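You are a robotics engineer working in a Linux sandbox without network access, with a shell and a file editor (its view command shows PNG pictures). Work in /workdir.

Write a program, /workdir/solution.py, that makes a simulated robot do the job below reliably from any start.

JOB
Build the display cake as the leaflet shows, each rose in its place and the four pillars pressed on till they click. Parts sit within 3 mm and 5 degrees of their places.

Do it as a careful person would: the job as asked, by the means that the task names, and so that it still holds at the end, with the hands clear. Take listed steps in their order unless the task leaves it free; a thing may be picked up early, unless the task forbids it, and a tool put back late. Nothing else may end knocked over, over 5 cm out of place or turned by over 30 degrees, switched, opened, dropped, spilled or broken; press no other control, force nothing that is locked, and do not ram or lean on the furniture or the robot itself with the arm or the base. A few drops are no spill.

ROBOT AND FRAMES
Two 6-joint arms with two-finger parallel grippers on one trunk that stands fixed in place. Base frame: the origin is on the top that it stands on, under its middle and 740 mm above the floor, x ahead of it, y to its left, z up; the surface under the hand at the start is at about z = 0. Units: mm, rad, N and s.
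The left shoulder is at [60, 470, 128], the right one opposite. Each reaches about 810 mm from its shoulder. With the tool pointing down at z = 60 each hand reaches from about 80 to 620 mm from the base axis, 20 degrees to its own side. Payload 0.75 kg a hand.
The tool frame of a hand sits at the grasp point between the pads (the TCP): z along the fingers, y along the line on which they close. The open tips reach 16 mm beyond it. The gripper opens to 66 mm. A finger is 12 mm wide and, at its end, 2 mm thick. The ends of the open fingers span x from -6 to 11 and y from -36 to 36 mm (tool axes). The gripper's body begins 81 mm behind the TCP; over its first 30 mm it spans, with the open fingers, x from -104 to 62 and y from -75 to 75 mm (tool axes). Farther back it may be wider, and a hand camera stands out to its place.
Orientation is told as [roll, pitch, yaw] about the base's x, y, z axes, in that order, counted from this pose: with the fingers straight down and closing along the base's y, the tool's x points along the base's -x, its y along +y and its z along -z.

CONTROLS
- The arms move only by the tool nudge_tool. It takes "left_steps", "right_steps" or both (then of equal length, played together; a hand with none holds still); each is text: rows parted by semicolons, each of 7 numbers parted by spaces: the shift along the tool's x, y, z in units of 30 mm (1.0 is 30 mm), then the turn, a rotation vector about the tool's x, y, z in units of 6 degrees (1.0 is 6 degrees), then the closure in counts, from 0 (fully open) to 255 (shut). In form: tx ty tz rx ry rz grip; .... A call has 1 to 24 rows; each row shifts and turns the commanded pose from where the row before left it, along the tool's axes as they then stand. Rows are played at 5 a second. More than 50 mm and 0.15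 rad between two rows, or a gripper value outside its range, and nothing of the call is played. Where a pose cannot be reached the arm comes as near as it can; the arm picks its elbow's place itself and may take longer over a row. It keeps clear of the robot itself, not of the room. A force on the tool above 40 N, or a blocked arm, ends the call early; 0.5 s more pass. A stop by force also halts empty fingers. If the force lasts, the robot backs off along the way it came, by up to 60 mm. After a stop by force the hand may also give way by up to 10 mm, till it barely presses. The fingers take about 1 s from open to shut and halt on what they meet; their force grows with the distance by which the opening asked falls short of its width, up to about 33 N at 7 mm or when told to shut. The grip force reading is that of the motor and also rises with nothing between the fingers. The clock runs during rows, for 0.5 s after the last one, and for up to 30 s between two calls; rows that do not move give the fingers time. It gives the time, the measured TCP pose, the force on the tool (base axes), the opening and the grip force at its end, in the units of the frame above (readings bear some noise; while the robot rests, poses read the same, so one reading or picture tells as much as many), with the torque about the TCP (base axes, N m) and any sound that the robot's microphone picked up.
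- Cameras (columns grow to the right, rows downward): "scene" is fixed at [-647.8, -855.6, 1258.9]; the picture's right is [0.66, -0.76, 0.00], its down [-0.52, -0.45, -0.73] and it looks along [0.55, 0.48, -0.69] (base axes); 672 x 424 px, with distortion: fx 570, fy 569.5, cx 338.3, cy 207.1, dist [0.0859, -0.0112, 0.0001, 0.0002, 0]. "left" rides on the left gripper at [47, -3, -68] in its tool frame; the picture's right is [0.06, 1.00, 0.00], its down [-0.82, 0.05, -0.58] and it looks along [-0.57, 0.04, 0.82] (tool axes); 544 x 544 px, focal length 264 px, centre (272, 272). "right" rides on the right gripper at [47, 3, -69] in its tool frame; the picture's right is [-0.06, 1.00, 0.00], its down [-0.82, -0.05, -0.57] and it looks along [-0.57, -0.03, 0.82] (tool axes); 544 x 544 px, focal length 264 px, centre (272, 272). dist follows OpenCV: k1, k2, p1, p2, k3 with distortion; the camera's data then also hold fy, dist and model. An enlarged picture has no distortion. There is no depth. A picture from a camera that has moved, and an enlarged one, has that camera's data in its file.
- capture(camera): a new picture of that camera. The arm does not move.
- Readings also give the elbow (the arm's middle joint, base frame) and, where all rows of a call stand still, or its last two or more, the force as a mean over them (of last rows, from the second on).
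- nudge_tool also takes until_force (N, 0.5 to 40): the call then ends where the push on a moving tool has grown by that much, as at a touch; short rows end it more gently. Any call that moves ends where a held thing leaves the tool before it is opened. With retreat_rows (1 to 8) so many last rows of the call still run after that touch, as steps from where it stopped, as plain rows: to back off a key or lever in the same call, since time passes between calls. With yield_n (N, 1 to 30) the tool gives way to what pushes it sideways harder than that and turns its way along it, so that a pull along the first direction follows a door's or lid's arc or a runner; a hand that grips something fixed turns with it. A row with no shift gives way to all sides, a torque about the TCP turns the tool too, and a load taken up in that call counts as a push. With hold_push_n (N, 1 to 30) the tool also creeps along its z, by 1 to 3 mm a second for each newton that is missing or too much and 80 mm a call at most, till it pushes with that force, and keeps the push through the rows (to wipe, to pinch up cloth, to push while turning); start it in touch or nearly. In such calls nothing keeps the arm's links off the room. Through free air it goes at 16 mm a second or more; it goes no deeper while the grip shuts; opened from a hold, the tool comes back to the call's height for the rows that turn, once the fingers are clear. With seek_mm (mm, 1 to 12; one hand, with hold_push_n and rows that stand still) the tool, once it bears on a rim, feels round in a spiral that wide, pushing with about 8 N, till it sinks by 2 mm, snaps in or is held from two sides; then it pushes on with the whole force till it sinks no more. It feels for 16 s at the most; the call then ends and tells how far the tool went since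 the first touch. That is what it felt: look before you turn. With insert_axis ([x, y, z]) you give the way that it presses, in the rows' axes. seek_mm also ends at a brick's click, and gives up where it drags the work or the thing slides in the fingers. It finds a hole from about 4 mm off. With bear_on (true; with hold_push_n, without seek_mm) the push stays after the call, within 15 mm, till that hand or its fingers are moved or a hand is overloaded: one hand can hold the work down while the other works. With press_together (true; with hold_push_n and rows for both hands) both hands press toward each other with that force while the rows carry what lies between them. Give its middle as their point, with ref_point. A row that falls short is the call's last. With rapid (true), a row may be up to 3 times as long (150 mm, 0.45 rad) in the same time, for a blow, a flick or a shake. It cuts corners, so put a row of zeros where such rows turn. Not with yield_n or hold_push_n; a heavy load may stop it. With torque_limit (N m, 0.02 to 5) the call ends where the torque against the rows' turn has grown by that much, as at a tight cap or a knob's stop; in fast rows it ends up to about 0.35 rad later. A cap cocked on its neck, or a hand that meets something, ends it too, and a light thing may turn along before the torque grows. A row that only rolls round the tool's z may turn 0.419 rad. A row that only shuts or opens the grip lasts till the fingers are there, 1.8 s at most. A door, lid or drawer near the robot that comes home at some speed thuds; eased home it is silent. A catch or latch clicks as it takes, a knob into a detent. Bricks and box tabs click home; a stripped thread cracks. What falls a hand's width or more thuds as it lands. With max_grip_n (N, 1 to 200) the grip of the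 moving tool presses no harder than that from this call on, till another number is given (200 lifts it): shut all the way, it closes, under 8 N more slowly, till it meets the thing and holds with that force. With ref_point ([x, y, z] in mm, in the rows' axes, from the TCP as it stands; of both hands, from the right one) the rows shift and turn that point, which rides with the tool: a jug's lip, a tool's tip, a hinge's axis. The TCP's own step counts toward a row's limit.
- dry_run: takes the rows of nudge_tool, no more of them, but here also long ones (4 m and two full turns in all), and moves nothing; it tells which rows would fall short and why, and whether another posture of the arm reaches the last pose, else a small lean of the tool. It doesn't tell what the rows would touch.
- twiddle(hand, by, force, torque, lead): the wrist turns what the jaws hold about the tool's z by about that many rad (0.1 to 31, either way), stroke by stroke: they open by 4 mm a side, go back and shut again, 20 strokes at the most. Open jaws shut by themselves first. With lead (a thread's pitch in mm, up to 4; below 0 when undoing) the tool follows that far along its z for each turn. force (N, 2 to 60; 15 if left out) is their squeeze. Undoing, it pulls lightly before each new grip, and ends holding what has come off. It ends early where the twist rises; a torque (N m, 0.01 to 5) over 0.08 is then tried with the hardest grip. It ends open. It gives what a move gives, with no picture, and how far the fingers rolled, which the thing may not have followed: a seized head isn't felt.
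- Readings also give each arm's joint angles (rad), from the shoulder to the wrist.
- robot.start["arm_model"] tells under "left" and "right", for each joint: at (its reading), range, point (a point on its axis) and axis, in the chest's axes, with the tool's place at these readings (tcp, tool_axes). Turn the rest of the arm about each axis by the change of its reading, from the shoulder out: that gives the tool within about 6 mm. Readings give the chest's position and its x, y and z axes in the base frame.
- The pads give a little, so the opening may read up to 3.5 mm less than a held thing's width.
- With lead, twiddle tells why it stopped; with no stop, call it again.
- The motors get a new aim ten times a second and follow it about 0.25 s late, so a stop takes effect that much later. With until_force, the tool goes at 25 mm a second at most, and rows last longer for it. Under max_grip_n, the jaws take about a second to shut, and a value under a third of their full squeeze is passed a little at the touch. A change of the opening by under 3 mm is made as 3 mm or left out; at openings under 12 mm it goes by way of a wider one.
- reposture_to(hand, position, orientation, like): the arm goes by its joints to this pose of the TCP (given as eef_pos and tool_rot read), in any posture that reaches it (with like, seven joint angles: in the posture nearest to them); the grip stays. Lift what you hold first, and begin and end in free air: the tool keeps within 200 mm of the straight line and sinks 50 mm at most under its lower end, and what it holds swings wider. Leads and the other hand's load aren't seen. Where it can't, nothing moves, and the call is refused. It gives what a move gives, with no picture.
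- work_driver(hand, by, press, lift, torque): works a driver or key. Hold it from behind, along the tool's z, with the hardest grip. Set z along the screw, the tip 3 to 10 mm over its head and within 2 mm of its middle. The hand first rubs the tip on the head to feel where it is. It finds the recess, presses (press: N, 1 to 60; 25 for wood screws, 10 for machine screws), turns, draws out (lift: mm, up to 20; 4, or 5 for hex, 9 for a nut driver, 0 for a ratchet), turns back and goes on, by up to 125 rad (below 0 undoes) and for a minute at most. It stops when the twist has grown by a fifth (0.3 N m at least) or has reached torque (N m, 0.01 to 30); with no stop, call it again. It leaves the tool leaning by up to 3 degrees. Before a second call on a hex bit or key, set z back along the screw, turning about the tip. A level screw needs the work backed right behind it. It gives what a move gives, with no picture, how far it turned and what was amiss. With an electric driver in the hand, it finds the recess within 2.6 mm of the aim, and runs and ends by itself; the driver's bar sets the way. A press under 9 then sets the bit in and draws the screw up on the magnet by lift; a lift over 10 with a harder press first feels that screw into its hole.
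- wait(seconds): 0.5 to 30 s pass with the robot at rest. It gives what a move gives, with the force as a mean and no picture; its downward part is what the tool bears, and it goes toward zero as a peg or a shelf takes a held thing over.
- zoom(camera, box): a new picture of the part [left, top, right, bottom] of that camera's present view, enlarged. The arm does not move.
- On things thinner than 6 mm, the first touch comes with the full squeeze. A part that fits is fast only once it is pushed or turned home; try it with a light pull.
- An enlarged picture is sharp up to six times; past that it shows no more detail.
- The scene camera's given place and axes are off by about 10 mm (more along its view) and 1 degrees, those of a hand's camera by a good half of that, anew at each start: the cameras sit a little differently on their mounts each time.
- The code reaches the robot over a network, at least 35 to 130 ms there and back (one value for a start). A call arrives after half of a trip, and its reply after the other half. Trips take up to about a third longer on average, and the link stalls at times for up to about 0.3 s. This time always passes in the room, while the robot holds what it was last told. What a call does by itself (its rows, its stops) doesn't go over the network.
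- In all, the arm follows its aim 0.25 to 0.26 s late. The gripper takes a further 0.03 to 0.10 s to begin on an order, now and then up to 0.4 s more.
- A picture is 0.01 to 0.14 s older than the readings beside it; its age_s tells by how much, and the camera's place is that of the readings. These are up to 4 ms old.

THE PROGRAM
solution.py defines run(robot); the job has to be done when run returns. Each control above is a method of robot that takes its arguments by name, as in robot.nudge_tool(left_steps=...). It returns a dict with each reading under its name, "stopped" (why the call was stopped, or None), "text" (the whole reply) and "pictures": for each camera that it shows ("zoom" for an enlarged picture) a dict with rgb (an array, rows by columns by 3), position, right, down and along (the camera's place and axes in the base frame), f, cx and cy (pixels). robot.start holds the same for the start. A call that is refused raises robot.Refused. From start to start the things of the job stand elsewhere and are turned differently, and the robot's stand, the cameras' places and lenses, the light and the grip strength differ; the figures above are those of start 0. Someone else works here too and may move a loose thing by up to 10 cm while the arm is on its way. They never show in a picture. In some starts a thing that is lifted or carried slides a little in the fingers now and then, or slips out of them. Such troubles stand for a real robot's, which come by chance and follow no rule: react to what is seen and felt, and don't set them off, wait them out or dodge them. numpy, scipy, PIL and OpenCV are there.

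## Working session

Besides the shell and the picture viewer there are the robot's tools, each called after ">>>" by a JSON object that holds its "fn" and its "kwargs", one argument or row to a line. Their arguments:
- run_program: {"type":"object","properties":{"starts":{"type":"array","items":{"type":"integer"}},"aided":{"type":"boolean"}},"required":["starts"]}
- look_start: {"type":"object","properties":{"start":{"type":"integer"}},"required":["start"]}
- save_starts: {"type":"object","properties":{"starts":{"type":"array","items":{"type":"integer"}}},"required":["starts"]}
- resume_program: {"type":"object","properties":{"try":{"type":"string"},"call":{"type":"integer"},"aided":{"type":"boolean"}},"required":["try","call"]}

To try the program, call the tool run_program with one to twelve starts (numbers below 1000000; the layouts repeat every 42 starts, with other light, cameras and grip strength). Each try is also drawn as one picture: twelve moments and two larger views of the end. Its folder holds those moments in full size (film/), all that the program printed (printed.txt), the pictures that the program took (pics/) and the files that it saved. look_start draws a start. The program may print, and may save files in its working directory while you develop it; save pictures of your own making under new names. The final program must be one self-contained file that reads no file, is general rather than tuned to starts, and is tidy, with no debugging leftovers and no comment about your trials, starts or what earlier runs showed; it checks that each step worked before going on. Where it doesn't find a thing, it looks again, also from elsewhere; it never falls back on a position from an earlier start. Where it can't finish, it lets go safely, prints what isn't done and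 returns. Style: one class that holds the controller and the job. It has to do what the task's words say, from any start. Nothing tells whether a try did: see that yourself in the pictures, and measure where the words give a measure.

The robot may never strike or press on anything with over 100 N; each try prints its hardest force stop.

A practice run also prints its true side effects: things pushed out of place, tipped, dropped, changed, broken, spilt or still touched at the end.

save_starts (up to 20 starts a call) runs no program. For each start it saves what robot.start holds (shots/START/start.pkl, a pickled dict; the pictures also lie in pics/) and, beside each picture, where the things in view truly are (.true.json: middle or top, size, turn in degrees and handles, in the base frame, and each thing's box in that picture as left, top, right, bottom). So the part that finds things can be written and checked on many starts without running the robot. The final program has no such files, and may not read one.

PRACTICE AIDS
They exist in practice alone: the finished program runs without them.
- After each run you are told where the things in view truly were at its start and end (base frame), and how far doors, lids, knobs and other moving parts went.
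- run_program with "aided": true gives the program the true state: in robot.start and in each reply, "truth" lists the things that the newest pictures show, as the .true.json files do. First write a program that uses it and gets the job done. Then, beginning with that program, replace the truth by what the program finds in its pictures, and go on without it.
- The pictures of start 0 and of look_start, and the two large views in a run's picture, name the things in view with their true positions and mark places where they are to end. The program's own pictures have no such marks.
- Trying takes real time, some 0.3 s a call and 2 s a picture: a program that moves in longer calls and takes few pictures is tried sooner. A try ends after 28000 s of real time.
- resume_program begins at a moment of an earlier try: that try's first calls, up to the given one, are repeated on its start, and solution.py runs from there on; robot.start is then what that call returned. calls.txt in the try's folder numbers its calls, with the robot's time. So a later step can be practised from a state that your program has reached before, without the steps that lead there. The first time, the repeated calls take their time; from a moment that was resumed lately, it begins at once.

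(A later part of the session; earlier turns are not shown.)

```bash
cd /workdir && wc -l src/* dev/* && cat src/a_geometry.py src/b_shapes.py
```

```text
  143 src/a_geometry.py
  135 src/b_shapes.py
  160 src/c_vision.py
  201 src/d_finding.py
  318 src/e_motion.py
  108 src/f_job.py
   24 dev/e1.py
   12 dev/e2.py
   22 dev/e3.py
   11 dev/e4.py
   25 dev/e5.py
   24 dev/e6.py
   36 dev/e7.py
   14 dev/e8.py
   25 dev/fake.py
   44 dev/hooks.py
  125 dev/lib0.py
    2 dev/mk.sh
   52 dev/off.py
   13 dev/sheet.py
   28 dev/t1.py
   20 dev/t2.py
   37 dev/t3.py
   18 dev/t4.py
    9 dev/t5.py
   19 dev/t6.py
   17 dev/t7.py
   26 dev/t8.py
   10 dev/t9.py
  114 dev/vis0.py
   15 dev/x1.py
   13 dev/x2.py
 1820 total
"""Builds the display cake with two arms, guided by the two hand cameras.

The arms are first calibrated on the bottom tier. Every part is then found by
fitting its outline to pictures, picked up, measured again in the hand, put in
its place and checked there. Lengths are in mm and poses are 4x4 matrices.
"""
import itertools
from types import SimpleNamespace as Record

import cv2
import numpy as np
from scipy import ndimage
from scipy.optimize import least_squares
from scipy.sparse.csgraph import dijkstra
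from scipy.spatial.distance import cdist
from scipy.spatial.transform import Rotation

# ------------------------------------------------------------------ geometry

X, Y, Z = 0, 1, 2
DEG = np.pi / 180
DOWN = np.diag([-1.0, 1.0, -1.0, 1.0])


def turn(axis, angle):
    """Pose(s) turned about a coordinate axis."""
    angle = np.asarray(angle, float)
    pose = np.tile(np.eye(4), angle.shape + (1, 1))
    i, j = (axis + 1) % 3, (axis + 2) % 3
    pose[..., i, i] = pose[..., j, j] = np.cos(angle)
    pose[..., j, i] = np.sin(angle)
    pose[..., i, j] = -np.sin(angle)
    return pose


def shift(x=0.0, y=0.0, z=0.0):
    """Pose(s) shifted along the coordinate axes."""
    offset = np.stack(np.broadcast_arrays(x, y, z), -1)
    pose = np.tile(np.eye(4), offset.shape[:-1] + (1, 1))
    pose[..., :3, 3] = offset
    return pose


def twist(step):
    """Pose from a shift and a rotation vector."""
    pose = np.eye(4)
    pose[:3, :3] = cv2.Rodrigues(np.array(step[3:6], float))[0]
    pose[:3, 3] = step[:3]
    return pose


def untwist(pose):
    """Shift and rotation vector of pose(s)."""
    rotation = Rotation.from_matrix(pose[..., :3, :3]).as_rotvec()
    return np.concatenate([pose[..., :3, 3], rotation], -1)


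def inverse(pose):
    return np.linalg.inv(pose)


def carry(pose, points):
    """Points (n, 3) given in the frame(s) of pose, in the outer frame."""
    return np.asarray(points, float) @ np.swapaxes(pose[..., :3, :3], -1, -2) + pose[..., None, :3, 3]


def length(vectors):
    return np.linalg.norm(vectors, axis=-1)


def unit(vectors):
    return vectors / (length(vectors)[..., None] + 1e-12)


def grid(*axes):
    """All combinations of the given values, as one flat array for each axis."""
    return [a.ravel() for a in np.meshgrid(*axes, indexing="ij")]


def between(first, last, count):
    """Poses on the straight way from first to last, without first."""
    step = untwist(inverse(first) @ last)
    return np.array([first @ twist(step * t) for t in np.arange(1, count + 1) / count])


# ---------------------------------------------------------------------- arms

HANDS = ("left", "right")
OTHER = {"left": "right", "right": "left"}
SIDE = {"left": -1.0, "right": 1.0}
SHOULDER = {"left": np.array([60, 470, 127.9]), "right": np.array([60, -470, 127.9])}
ELBOW, FOREARM, HAND_LENGTH = (59.55, 0.0, 300.0), 300.0, 199.7
JOINT_LOW = np.array([-1.2, -1.5, 0.55, -2.9, 0.18, -2.95])
JOINT_HIGH = np.array([1.31, 1.15, 2.8, 2.9, 2.1, 2.95])
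JOINT_FRICTION = np.array([3.0, 9.0, 7.0, 2.0, 3.5, 2.0]) * 1e-3
JOINT_WEIGHT = np.array([1.0, 1.0, 0.8, 0.3, 0.4, 0.2])
POSTURE_WEIGHT = np.array([2.0, 1.5, 1.0, 0.8, 1.0, 0.6])
# How large an arm's errors may be: six joint offsets, shift and tilt of its
# base, shift and turn of its camera.
ERROR_SPREAD = np.array([0.05] * 6 + [3.0] * 3 + [0.007] * 2 + [4.0] * 3 + [0.01] * 3)
CALIBRATION_VIEWS = 10
FULL_OPENING = 66.0
FAR = 30.0


def arm_links(hand, joints):
    """Poses of the upper arm, the forearm and the tool for joint angles (..., 6)."""
    side, q = SIDE[hand], np.moveaxis(joints, -1, 0)
    upper = shift(*SHOULDER[hand]) @ turn(Z, side * q[0]) @ turn(Y, q[1])
    fore = upper @ shift(*ELBOW) @ turn(Y, q[2])
    wrist = fore @ shift(z=FOREARM) @ turn(Z, side * q[3]) @ turn(Y, q[4]) @ turn(Z, side * q[5])
    return upper, fore, wrist @ shift(z=HAND_LENGTH)


def arm_joints(hand, tool):
    """Joint angles, elbow up, for tool pose(s); an arm that falls short is stretched."""
    side, upper, kink = SIDE[hand], np.hypot(ELBOW[0], ELBOW[2]), np.arctan2(ELBOW[0], ELBOW[2])
    wrist = tool[..., :3, 3] - HAND_LENGTH * tool[..., :3, Z] - SHOULDER[hand]
    swing = np.arctan2(wrist[..., Y], wrist[..., X])
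    bend = np.arccos(np.clip((length(wrist) ** 2 - upper ** 2 - FOREARM ** 2) / (2 * upper * FOREARM), -1, 1))
    lean = (np.arctan2(length(wrist[..., :2]), wrist[..., Z])
            - np.arctan2(FOREARM * np.sin(bend), upper + FOREARM * np.cos(bend)))
    m = turn(Y, -lean - bend) @ turn(Z, -swing) @ tool
    return np.stack([side * swing, lean - kink, bend + kink, side * np.arctan2(m[..., 1, 2], m[..., 0, 2]),
                     np.arccos(np.clip(m[..., 2, 2], -1, 1)), side * np.arctan2(m[..., 2, 1], -m[..., 2, 0])], -1)


def finger_balls(opening):
    """Balls (x, y, z, radius) that fill the two fingers, in the tool frame."""
    depth, across, side = grid([1.5, 6, 11, 17, 24, 32, 42, 53, 65, 77, 88], (-1, 1), (-1, 1))
    radius = np.clip(1 + 0.14 * depth, 1.5, 10)
    half_width = np.minimum(6 + 0.316 * depth, 30)
    return np.stack([across * (half_width - radius), side * (opening / 2 + 0.09 * depth + radius),
                     16 - depth, radius], 1)


HAND_BALLS = np.array([(x, y, -96, 18) for x in (-10, 10) for y in (-60, -30, 0, 30, 60)]
                      + [(x, y, z, 15) for x, z in ((-96, -111), (-78, -119)) for y in (-10, 10)]
                      + [(47, 0, -68, 14), (-50, 0, -128, 18), (0, 0, -130, 34), (0, 0, -165, 34),
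                         (0, 0, -200, 42)], float)
UPPER_BALLS = np.array([(0, 0, z, 32) for z in (150, 200, 250)] + [(15, 0, 300, 38), (60, 0, 300, 38)], float)
FORE_BALLS = np.array([(0, 0, z, 34) for z in (60, 110, 160, 210, 260)], float)

# -------------------------------------------------------------------- shapes
# A shape is a list of convex pieces of one colour each. Its frame has the
# origin under its middle and z up, as the thing stands in the finished cake.


def piece(colour, points, is_round=False, slack=0.0):
    """A convex piece; slack is how far (mm) the real outline strays from it."""
    points = np.asarray(points, float)
    low, high = points.min(0), points.max(0)
    return Record(colour=colour, points=points, middle=(low + high) / 2, half=(high - low) / 2,
                  is_round=is_round, slack=slack)


def lathe(colour, profile, at=(0.0, 0.0), slack=0.0):
    """A round piece from its profile of (radius, height) pairs."""
    angle = np.arange(64) * 2 * np.pi / 64
    rings = [np.stack([at[0] + r * np.cos(angle), at[1] + r * np.sin(angle), z + 0 * angle], 1) for r, z in profile]
    return piece(colour, np.vstack(rings), True, slack)


def box(colour, xs, ys, zs):
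    return piece(colour, list(itertools.product(xs, ys, zs)))


def rose_shape(colour, width, height):
    """A rose: stem, calyx and head, the last two scaled to its size."""
    def scaled(profile):
        return [(r * width, STEM + z * (height - STEM)) for r, z in profile]
    return [lathe("white", [(2.0, 0), (4.0, 3.0), (4.0, STEM)]),
            lathe("green", scaled([(0.30, 0), (0.44, 0.12), (0.38, 0.18)]), slack=0.15),
            lathe(colour, scaled([(0.37, 0.18), (0.50, 0.66), (0.44, 0.84), (0.2, 1.0)]), slack=1.2)]


def heart_half(side):
    outline = [(0, 21), (6, 28.5), (18.5, 41), (21.6, 46), (22.4, 51), (21, 56.5), (17, 60.5), (11.5, 62),
               (6, 60.5), (2, 57), (0, 52)]
    return piece("gold", [(x, side * y, z) for y, z in outline for x in (-6, 6)], slack=0.4)


STEM = 16.0
TIER_TOP, PLATE_TOP, PLATE_RADIUS, SOCKET_RING = 82.0, 86.0, 67.95, 87.0
PILLAR_HEIGHT, PIN, UPPER_PLATE, TOP_TIER, PLUG = 75.0, 10.0, 4.0, 48.0, 10.0
PEGS = [(x, y) for x in (35.0, -35.0) for y in (35.0, -35.0)]
SOCKETS = [(-SOCKET_RING * np.cos(a * DEG), SOCKET_RING * np.sin(a * DEG)) for a in (38, 0, -38)]
SMALL_ROSES = ("pink rose", "yellow rose", "white rose")

SHAPES = {
    "bottom tier": [lathe("board", [(124.75, 11.1)], slack=0.4),
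                    lathe("none", [(114, 12), (114, 23)]),
                    lathe("brown", [(105.05, 23), (105.05, 78.7), (104.6, 80.3), (103.5, 81.4), (101.9, 81.8)]),
                    lathe("white", [(PLATE_RADIUS, PLATE_TOP)]),
                    lathe("hole", [(4.45, PLATE_TOP + 0.01)])]
    + [lathe("white", [(7.6, TIER_TOP + 0.75)], at) for at in SOCKETS]
    + [lathe("white", [(4, PLATE_TOP), (4, 96), (2.5, 98)], at, slack=0.5) for at in PEGS],
    "red rose": rose_shape("red", 37, 43),
    "pink rose": rose_shape("pink", 28, 36),
    "yellow rose": rose_shape("yellow", 28, 36),
    "white rose": rose_shape("white", 28, 36),
    "pillar": [lathe("white", [(12, 0), (12, 5), (7.8, 15)]),
               lathe("white", [(7.8, 15), (7.2, 64)], slack=0.15),
               lathe("white", [(7.2, 64), (10.5, 70), (10.5, PILLAR_HEIGHT)])],
    "upper plate": [lathe("white", [(65.8, PIN), (65.8, PIN + UPPER_PLATE)], slack=0.8),
                    lathe("white", [(13, PIN + UPPER_PLATE), (13, 32), (11, 34)])]
    + [lathe("white", [(2.5, 0), (4, 2), (4, PIN)], at) for at in PEGS],
    "top tier": [lathe("pearl", [(47.5, 0), (49.6, 3.5), (47, 7)], slack=0.6),
                 lathe("brown", [(46, 7), (46, 16)]),
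                 lathe("gold", [(46.3, 16), (46.3, 29)]),
                 lathe("brown", [(46, 29), (46, 45), (45.1, 47.1), (43, TOP_TIER)]),
                 lathe("hole", [(14, TOP_TIER + 0.01)], slack=0.5)],
    "topper": [lathe("gold", [(12, 0), (13, 1), (13, PLUG)]),
               lathe("gold", [(19, PLUG), (19, 14)]),
               lathe("gold", [(5, 14), (3, 24)]), heart_half(1), heart_half(-1)],
    "block": [box("wood", (-28, 28), (-120, 120), (0, 24))],
    "leaflet": [box("white", (0, 1), (-210, 210), (4, 297)), box("none", (1, 60), (-205, 205), (40, 290))],
}

LEAFLET_LEAN = 27 * DEG

# The loose things: how many there are, their main colour, the tilts (degrees)
# at which they can rest, and the turn about their axis after which they look alike.
LOOSE = {
    "block": Record(count=1, colour="wood", tilts=(0,), period=180),
    "upper plate": Record(count=1, colour="white", tilts=(0,), period=0),
    "top tier": Record(count=1, colour="brown", tilts=(0,), period=0),
    "topper": Record(count=1, colour="gold", tilts=(0,), period=180),
    "pillar": Record(count=4, colour="white", tilts=(91, 0, 180), period=0),
    **{f"{colour} rose": Record(count=1, colour=colour, tilts=(0, 55, 90, 138, 180), period=0)
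       for colour in ("red", "pink", "yellow", "white")},
}
TRUNK = [lathe("none", [(48, 0), (48, 800)])]
ARM_BASES = [lathe("none", [(radius, 0), (radius, height)], SHOULDER[hand][:2])
             for hand in HANDS for radius, height in ((105, 30), (72, 150))]


def depth_outside(solid, points):
    """Distance of points (in the shape's frame) from a piece's bounding box or cylinder."""
    offset = abs(points - solid.middle)
    over = offset - solid.half
    if solid.is_round:
        over = np.stack([length(offset[..., :2]) - solid.half[X], over[..., Z]], -1)
    return length(np.maximum(over, 0)) + np.minimum(over.max(-1), 0)


def shape_balls(shape):
    """Small balls on a shape's corners, to check it for collisions while it is carried."""
    points = np.vstack([p.points[::4 if p.half[X] > 30 else 8 if p.is_round else 1] for p in shape])
    return np.c_[points, np.zeros(len(points))]


def corners(shape):
    return np.vstack([p.points for p in shape])


def middle_of(shape, pose):
    points = corners(shape)
    return carry(pose, [(points.min(0) + points.max(0)) / 2])[0]


def span_of(shape):
    return np.ptp(corners(shape), axis=0).max()


def resting(kind, tilts=None):
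    """Poses in which a thing can rest on a level surface with its middle over the origin."""
    shape, poses = SHAPES[kind], []
    for tilt in tilts or LOOSE[kind].tilts:
        pose = turn(Y, tilt * DEG)
        pose = shift(-middle_of(shape, pose)[X], 0, -carry(pose, corners(shape))[:, Z].min()) @ pose
        poses += [turn(Z, a * DEG) @ pose for a in range(0, 360 if tilt % 180 else LOOSE[kind].period or 1, 20)]
    return poses


def thing(kind, pose, shape=None):
    return Record(kind=kind, pose=pose, shape=shape or SHAPES[kind], placed=False)
```

```bash
cd /workdir && cat src/c_vision.py src/d_finding.py
```

```text
# -------------------------------------------------------------------- vision
# A view is a picture (rgb) with the camera's pose (x right, y down, z along),
# its focal length f and its principal point (centre).

# Colour: hue, hue tolerance, least and most saturation, least and most value.
COLOURS = {
    "table": (185, 35, 0.22, 1.0, 8, 255),
    "white": (0, 180, 0.0, 0.22, 55, 255),
    "pearl": (35, 180, 0.0, 0.35, 55, 255),
    "brown": (8, 24, 0.22, 0.66, 14, 170),
    "red": (354, 16, 0.62, 1.0, 14, 255),
    "pink": (335, 22, 0.22, 0.68, 35, 255),
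    "yellow": (52, 22, 0.5, 1.0, 20, 255),
    "gold": (52, 32, 0.3, 1.0, 20, 255),
    "board": (65, 45, 0.25, 1.0, 14, 255),
    "wood": (33, 18, 0.25, 0.68, 40, 255),
    "green": (115, 42, 0.3, 1.0, 10, 200),
    "hole": (0, 180, 0.0, 1.0, 0, 75),
}


def hsv(rgb):
    return cv2.cvtColor(np.ascontiguousarray(rgb, np.float32), cv2.COLOR_RGB2HSV)


def has_colour(image, colour):
    """Which pixels of an HSV image have the named colour."""
    hue, tolerance, pale, strong, dark, bright = COLOURS[colour]
    h, s, v = np.moveaxis(image, -1, 0)
    return ((abs((h - hue + 180) % 360 - 180) <= tolerance) & (s >= pale) & (s <= strong)
            & (v >= dark) & (v <= bright + (bright == 255) * 99))


def project(view, points):
    """Pixels and depths of points."""
    local = (points - view.pose[:3, 3]) @ view.pose[:3, :3]
    depth = np.maximum(local[..., Z], 2.0)
    return view.centre + view.f * local[..., :2] / depth[..., None], depth


def on_level(view, pixels, height):
    """Where the rays of pixels meet a level plane; rays that miss it end far away."""
    pixels = np.asarray(pixels, float)
    rays = np.concatenate([(pixels - view.centre) / view.f, np.ones_like(pixels[..., :1])], -1) @ view.pose[:3, :3].T
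    return view.pose[:3, 3] + rays * (height - view.pose[Z, 3]) / np.minimum(rays[..., Z:], -1e-3)


def sample(image, pixels):
    """Image values at pixels (rows, columns, 2)."""
    pixels = (pixels - 0.5).astype(np.float32)
    return cv2.remap(image, pixels[..., 0], pixels[..., 1], cv2.INTER_LINEAR, borderMode=cv2.BORDER_REPLICATE)


def lookup(image, pixels):
    rows, columns = image.shape[:2]
    return image[np.clip(pixels[..., 1], 0, rows - 1).astype(int), np.clip(pixels[..., 0], 0, columns - 1).astype(int)]


def draw(view, shape, pose):
    """Index of the piece seen at each pixel (-1: none), and each piece's outline points."""
    labels = np.zeros(view.rgb.shape[:2], np.uint8)
    eye = (inverse(pose) @ view.pose)[Z, 3]
    outlines = [None] * len(shape)
    for index in sorted(range(len(shape)), key=lambda i: -abs(shape[i].middle[Z] - eye) + shape[i].half[Z] * 0.99):
        pixels, depth = project(view, carry(pose, shape[index].points))
        pixels = np.clip(pixels, -3e4, 3e4)
        hull = cv2.convexHull(pixels.astype(np.float32), returnPoints=False)[:, 0]
        outlines[index] = shape[index].points[hull]
        if depth.max() > 2:
            cv2.fillConvexPoly(labels, np.round((pixels[hull] - 0.5) * 16).astype(np.int32), index + 1, shift=4)
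    return labels.astype(int) - 1, outlines


def outline_points(view, shape, pose):
    """Points of a shape's visible outline, with outward picture normals and piece indices."""
    labels, outlines = draw(view, shape, pose)
    colours = np.array([p.colour for p in shape] + ["background"])
    found = []
    for index, corners in enumerate(outlines):
        corners = np.vstack([corners, corners[:1]])
        pixels = project(view, carry(pose, corners))[0]
        way = np.r_[0, np.cumsum(length(np.diff(pixels, axis=0)) + 1e-6)]
        count = int(np.clip(way[-1] / 5, 16, 110))
        at = np.interp((np.arange(count) + 0.5) / count * way[-1], way, np.arange(len(way)))
        side, part = at.astype(int), (at % 1)[:, None]
        points = corners[side] * (1 - part) + corners[side + 1] * part
        spots = project(view, carry(pose, points))[0]
        normals = unit(pixels[side + 1] - pixels[side])[:, ::-1] * (1, -1)
        normals *= np.sign(np.sum(normals * (spots - pixels.mean(0)), 1))[:, None]
        outside = lookup(labels, spots + 2.5 * normals)
        keep = ((lookup(labels, spots - 1.5 * normals) == index) & (colours[index] != "none")
                & (colours[outside] != colours[index]) & (colours[outside] != "none")
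                & (spots.min(1) > 4) & (spots.max(1) < len(labels) - 4) & ~lookup(view.hidden, spots))
        found.append((points[keep], normals[keep], np.full(keep.sum(), index)))
    return [np.concatenate(column) for column in zip(*found)]


def find_edges(view, shape, pose, reach):
    """Looks for the picture's edges within reach (mm) of a shape's outline."""
    points, normals, pieces = outline_points(view, shape, pose)
    spots, depth = project(view, carry(pose, points))
    slack = np.array([p.slack for p in shape])[pieces]
    edges = Record(view=view, points=points, normals=normals, pieces=pieces, slack=slack, spots=spots,
                   size=depth / view.f, found=np.zeros(len(points), bool))
    if not len(points):
        return edges
    steps, side = np.arange(-20, 21), 4
    step = np.maximum((reach + slack) / edges.size / 14, 0.5)
    line = spots[:, None] + (steps * step[:, None])[..., None] * normals[:, None]
    along = (normals[:, ::-1] * (1, -1) * step[:, None])[:, None]
    profile = sum(sample(view.rgb, line + k * along) for k in (-1.5, 0, 1.5)) / 3
    tones, inside = hsv(profile), np.zeros(profile.shape[:2], bool)
    for index in set(pieces):
        inside[pieces == index] = has_colour(tones[pieces == index], shape[index].colour)
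    soft = np.log(profile + 25)
    change = soft[:, side + 1:1 - side] - soft[:, side - 1:-side - 1]
    contrast = length(change - 0.7 * change.mean(-1, keepdims=True))
    score = (np.minimum(contrast, 0.15 + 0.2 * contrast) * inside[:, :-2 * side]
             * np.where(inside[:, 2 * side:], 0.35, 1) * np.exp(-0.5 * (steps[side:-side] / 14) ** 2))
    best, rows = score.argmax(1), np.arange(len(points))
    window = profile[rows[:, None], best[:, None] + np.arange(2 * side + 1)] ** 2.2
    span = window[:, :1] - window[:, -1:]
    share = np.clip(np.sum((window - window[:, -1:]) * span, -1) / (np.sum(span ** 2, -1) + 1e-9), 0, 1)
    edges.spots = spots + ((steps[best] + share.sum(1) - 0.5) * step)[:, None] * normals
    edges.found = (score[rows, best] > 0.015) & ~lookup(view.hidden, edges.spots)
    return edges


def edge_gaps(edges, pose):
    """Distances (mm) between a shape's outline and the edges found for it."""
    spots = project(edges.view, carry(pose, edges.points))[0]
    return np.sum((spots - edges.spots) * edges.normals, 1) * edges.size


def fit_pose(views, shape, pose, spread, reaches=(4, 2, 1, 0.6)):
    """Fits a shape's pose to views.

    spread tells how far the pose may be off: along and about the base's axes.
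    Returns the pose and the share of its outline that lies on edges.
    """
    middle = shift(*middle_of(shape, pose))
    centred, spread, step = inverse(middle) @ pose, np.asarray(spread, float), np.zeros(6)

    def moved(x):
        return middle @ twist(x * spread) @ centred

    def residuals(x):
        return np.concatenate([(edge_gaps(e, moved(x)) / n)[e.found] for e, n in zip(edges, noise)])

    for reach in reaches:
        edges = [find_edges(view, shape, moved(step), reach) for view in views]
        noise = [0.2 * reach + 0.3 * e.size + e.slack for e in edges]
        for _ in range(5):
            gaps = residuals(step)
            slopes = np.stack([residuals(step + d) - gaps for d in np.eye(6) * 1e-3], 1) * 1e3
            weighted = slopes.T * (0.3 / (1 + gaps ** 2))
            step = step - np.linalg.solve(weighted @ slopes + np.eye(6), weighted @ gaps + step)
    total = sum(len(e.points) for e in edges)
    return moved(step), np.sum(abs(residuals(step)) < 2) / max(total, 20)

def camera_pose(picture):
    pose = shift(*picture["position"])
    axes = np.stack([picture["right"], picture["down"], picture["along"]], 1)
    pose[:3, :3] = Rotation.from_matrix(axes).as_matrix()
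    return pose


def heading(pose):
    return np.arctan2(pose[Y, X], pose[X, X])


def standing(pose):
    """The pose set level on the table, with its place and heading kept."""
    return shift(*pose[:2, 3]) @ turn(Z, heading(pose))


def blobs(mask, least):
    """The connected patches of a mask with at least that many pixels, largest first."""
    labels = ndimage.label(mask)[0]
    sizes = np.bincount(labels.ravel())
    return [labels == i for i in np.argsort(-sizes) if i and sizes[i] >= least]


def pixels_of(mask):
    return np.argwhere(mask)[:, ::-1] + 0.5


def spot_cake(view, last_pose, brightness):
    """A first guess of the cake's pose, from its bright plate and sockets on the dark icing."""
    smooth = cv2.GaussianBlur(view.rgb, (0, 0), 1)
    icing, patches = smooth[..., 0] > 1.06 * smooth[..., 1], []
    for patch in blobs(has_colour(hsv(smooth), "white") & (smooth.min(2) > brightness) & ~view.hidden, 12)[:20]:
        patch = ndimage.binary_fill_holes(patch)
        away = cv2.distanceTransform((~patch).astype(np.uint8), cv2.DIST_L2, 3)
        rim = (away > 2.5) & (away < 5) & ~view.hidden
        if rim.any() and icing[rim].mean() > 0.55:
            patches.append((patch, (away > 0) & (away < 1.5) & ~view.hidden))
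    if not patches or patches[0][0].sum() < 1500:
        return None
    rim = on_level(view, pixels_of(patches[0][1]), PLATE_TOP)[:, :2]
    *middle, radius = least_squares(lambda c: length(rim - c[:2]) - c[2], [*rim.mean(0), PLATE_RADIUS],
                                    loss="cauchy", f_scale=2).x
    scale = (PLATE_RADIUS + 0.5) / radius
    spots = [(on_level(view, pixels_of(p).mean(0), TIER_TOP)[:2] - middle) * scale for p, _ in patches[1:]]
    if last_pose is None:
        headings, needed = np.arange(-180, 180) * DEG, 3
    else:
        headings, needed = heading(last_pose) + np.arange(-10, 11) * DEG, 2
    sockets = carry(turn(Z, headings), np.c_[SOCKETS, np.zeros(3)])[..., :2]
    misses = np.minimum(length(sockets[:, :, None] - np.array([(0, 0)] + spots)).min(2), 9)
    best = misses.sum(1).argmin()
    if np.sum(misses[best] < 9) < needed:
        return None
    eye = view.pose[:3, 3]
    return shift(*(eye + (np.r_[middle, PLATE_TOP] - eye) * scale)) @ shift(z=-PLATE_TOP) @ turn(Z, headings[best])


def measure_cake(view, last_pose):
    """The bare cake's pose as one view shows it, or None."""
    guesses = [spot_cake(view, last_pose, brightness) for brightness in (55, 100, 150, 200)]
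    fits = [fit_pose([view], SHAPES["bottom tier"], guess, (30, 30, 30, 0.1, 0.1, 0.1), (9, 6, 4, 2, 1, 1))
            for guess in guesses if guess is not None]
    pose, quality = max(fits, key=lambda fit: fit[1], default=(None, 0))
    return pose if quality > 0.6 else None


def white_balance(view, cake_pose):
    """Gains that make the cake's white plate neutral."""
    colours = view.rgb[(draw(view, SHAPES["bottom tier"], cake_pose)[0] == 3) & ~view.hidden]
    colours = colours[colours.max(1) <= max(243, np.percentile(colours.max(1), 3))]
    white = np.median(colours / colours.mean(1, keepdims=True), 0)
    return (1 / white).astype(np.float32)


def crop(view, point, width, size=96):
    """A small view of width (mm) round a point."""
    pixel, depth = project(view, point)
    scale = size * depth / (width * view.f)
    matrix = np.c_[np.eye(2) * scale, size / 2 - 0.5 - (pixel - 0.5) * scale]
    smooth = cv2.GaussianBlur(view.rgb, (0, 0), max(0.4 / scale, 0.5))
    hidden = cv2.warpAffine(view.hidden.astype(np.uint8), matrix, (size, size), flags=cv2.INTER_NEAREST, borderValue=1)
    return Record(pose=view.pose, f=view.f * scale, centre=(view.centre - pixel) * scale + size / 2,
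                  rgb=cv2.warpAffine(smooth, matrix, (size, size)), hidden=hidden > 0)


def colour_match(view, kind, pose):
    """How well a thing's colours match a small view, for each shift of its image."""
    shape, tones = SHAPES[kind], hsv(view.rgb)
    labels = draw(view, shape, pose)[0]
    colours = np.array([p.colour for p in shape] + ["background"])[labels]
    band = ndimage.binary_dilation(labels >= 0, iterations=4) & (labels < 0)
    own = has_colour(tones, LOOSE[kind].colour) & ~view.hidden
    pairs = [(-1.0 * own, 1.0 * band)]
    for colour in {p.colour for p in shape}:
        votes = np.where(has_colour(tones, colour), 1, -0.5 * has_colour(tones, "table"))
        pairs.append((np.where(view.hidden, 0.25, votes), 1.0 * (colours == colour)))
    return sum(cv2.filter2D(votes, -1, template, borderType=cv2.BORDER_CONSTANT)
               for votes, template in pairs) / max(np.sum(labels >= 0), 1)


def judge(views, kind, pose, spread):
    """Fits a guessed pose to views; the score (up to 1) joins outline and colours."""
    shape = SHAPES[kind]
    pose, quality = fit_pose(views, shape, pose, spread, (5, 3, 2, 1, 0.7))
    smalls = [crop(view, middle_of(shape, pose), 1.8 * span_of(shape)) for view in views]
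    match = np.mean([colour_match(small, kind, pose)[48, 48] for small in smalls])
    return Record(kind=kind, pose=pose, score=0.6 * match + 0.4 * quality)


def guesses_near(view, kind, point, level):
    """The likeliest resting poses of a thing near a point, with their colour match."""
    shape = SHAPES[kind]
    small, found = crop(view, point, 2.4 * span_of(shape)), []
    for rest in resting(kind):
        height = level + middle_of(shape, rest)[Z]
        match = colour_match(small, kind, shift(*on_level(small, (48, 48), height)[:2], level) @ rest)
        best = np.array(np.unravel_index(match.argmax(), match.shape))[::-1]
        found.append((match.max(), shift(*on_level(small, best, height)[:2], level) @ rest))
    return sorted(found, key=lambda guess: -guess[0])


def spot(view, kind, level, allowed):
    """The things of a kind that a view shows resting at a level, at points that are allowed."""
    span, found = span_of(SHAPES[kind]), []
    coloured = has_colour(hsv(cv2.GaussianBlur(view.rgb, (0, 0), 0.8)), LOOSE[kind].colour)
    coloured = ndimage.binary_opening(coloured & ~view.hidden, iterations=2)
    pixels = pixels_of(coloured)
    coloured[coloured] = allowed(on_level(view, pixels, level + 10))
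    patches = blobs(coloured, 40)[:10]
    while patches:
        patch = patches.pop(0)
        point = on_level(view, pixels_of(patch).mean(0), level + 15)
        if not 0.05 < patch.sum() * (project(view, point)[1] / view.f / span) ** 2 < 5:
            continue
        fits = [judge([view], kind, pose, ON_SURFACE) for match, pose in guesses_near(view, kind, point, level)[:4]
                if match > 0.35]
        best = max(fits, key=lambda fit: fit.score, default=None)
        if best and best.score > 0.5:
            found.append(best)
            covered = ndimage.binary_dilation(draw(view, SHAPES[kind], best.pose)[0] >= 0, iterations=3)
            patches += blobs(patch & ~covered, 40) if np.any(patch & covered) else []
    return found


ON_SURFACE = (10, 10, 1.0, 0.02, 0.02, 0.4)


def table_limits(views):
    """The least and the most x and y of the table top in these views."""
    points = []
    for view in views:
        top = ndimage.binary_opening(has_colour(hsv(view.rgb), "table") & ~view.hidden, iterations=3)
        points += [on_level(view, pixels_of(patch)[::7], 0) for patch in blobs(top, 4000)]
    cells = np.unique(np.vstack(points)[:, :2] // 10 * 10 + 5, axis=0)
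    cells = cells[abs(cells).max(1) < 900]
    lines = [np.unique(column, return_counts=True) for column in cells.T]
    return np.array([(values[counts > 12].min(), values[counts > 12].max()) for values, counts in lines]).T


def spot_leaflet(views, low, high):
    """The leaflet's pose, from the line along which it stands on the table between two x."""
    feet = []
    for view in views:
        tones = hsv(view.rgb)
        paper = ndimage.binary_opening(has_colour(tones, "white") & ~view.hidden, iterations=2)
        table = ndimage.binary_opening(has_colour(tones, "table"), iterations=2)
        feet.append(on_level(view, pixels_of(paper & ndimage.binary_dilation(table, iterations=8)), 0))
    feet = np.vstack(feet)
    feet, best = feet[(feet[:, X] > low) & (feet[:, X] < high)], (0, None)
    for angle in np.arange(-30, 31) * DEG:
        local = carry(turn(Z, -angle), feet)
        taken, xs, ys = np.histogram2d(local[:, X], local[:, Y], (np.arange(0, 900, 6), np.arange(-900, 900, 10)))
        support = ndimage.uniform_filter1d(1.0 * (taken > 0), 42, axis=1)
        i, j = np.unravel_index(support.argmax(), support.shape)
        if support[i, j] > best[0]:
            best = support[i, j], turn(Z, angle) @ shift(xs[i], ys[j]) @ turn(Y, LEAFLET_LEAN)
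    if best[0] < 0.5:
        return None
    return fit_pose(views, SHAPES["leaflet"][:1], best[1], (15, 40, 0.5, 0.002, 0.002, 0.05), (30, 15, 8, 4, 3))[0]


def read_rose_order(view, leaflet):
    """The small roses from left to right, as the leaflet's view from above draws them."""
    across, up = np.meshgrid(np.arange(-5, -205, -0.25), np.arange(110, 6, -0.25))
    page = sample(view.rgb, project(view, carry(leaflet, np.stack([0 * up, across, up], -1)))[0])
    ink = ndimage.binary_opening(~has_colour(hsv(page), "white"), iterations=2)
    for patch in blobs(ndimage.binary_opening(ndimage.binary_fill_holes(ink), iterations=6), 8000):
        middle, radius = cv2.minEnclosingCircle(pixels_of(patch).astype(np.float32))
        if patch.sum() < 0.85 * np.pi * radius ** 2:
            continue
        votes = []
        for x, y in SOCKETS:
            icon = middle + (np.array([-y, -x]) + np.stack(np.meshgrid(*[np.arange(-8, 9)] * 2), -1)) * radius / 125
            tones = hsv(sample(page, icon))
            votes.append({kind: has_colour(tones, LOOSE[kind].colour).mean() for kind in SMALL_ROSES})
        order = [max(vote, key=vote.get) for vote in votes]
        if len(set(order)) == 3:
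            return order
    return None
```

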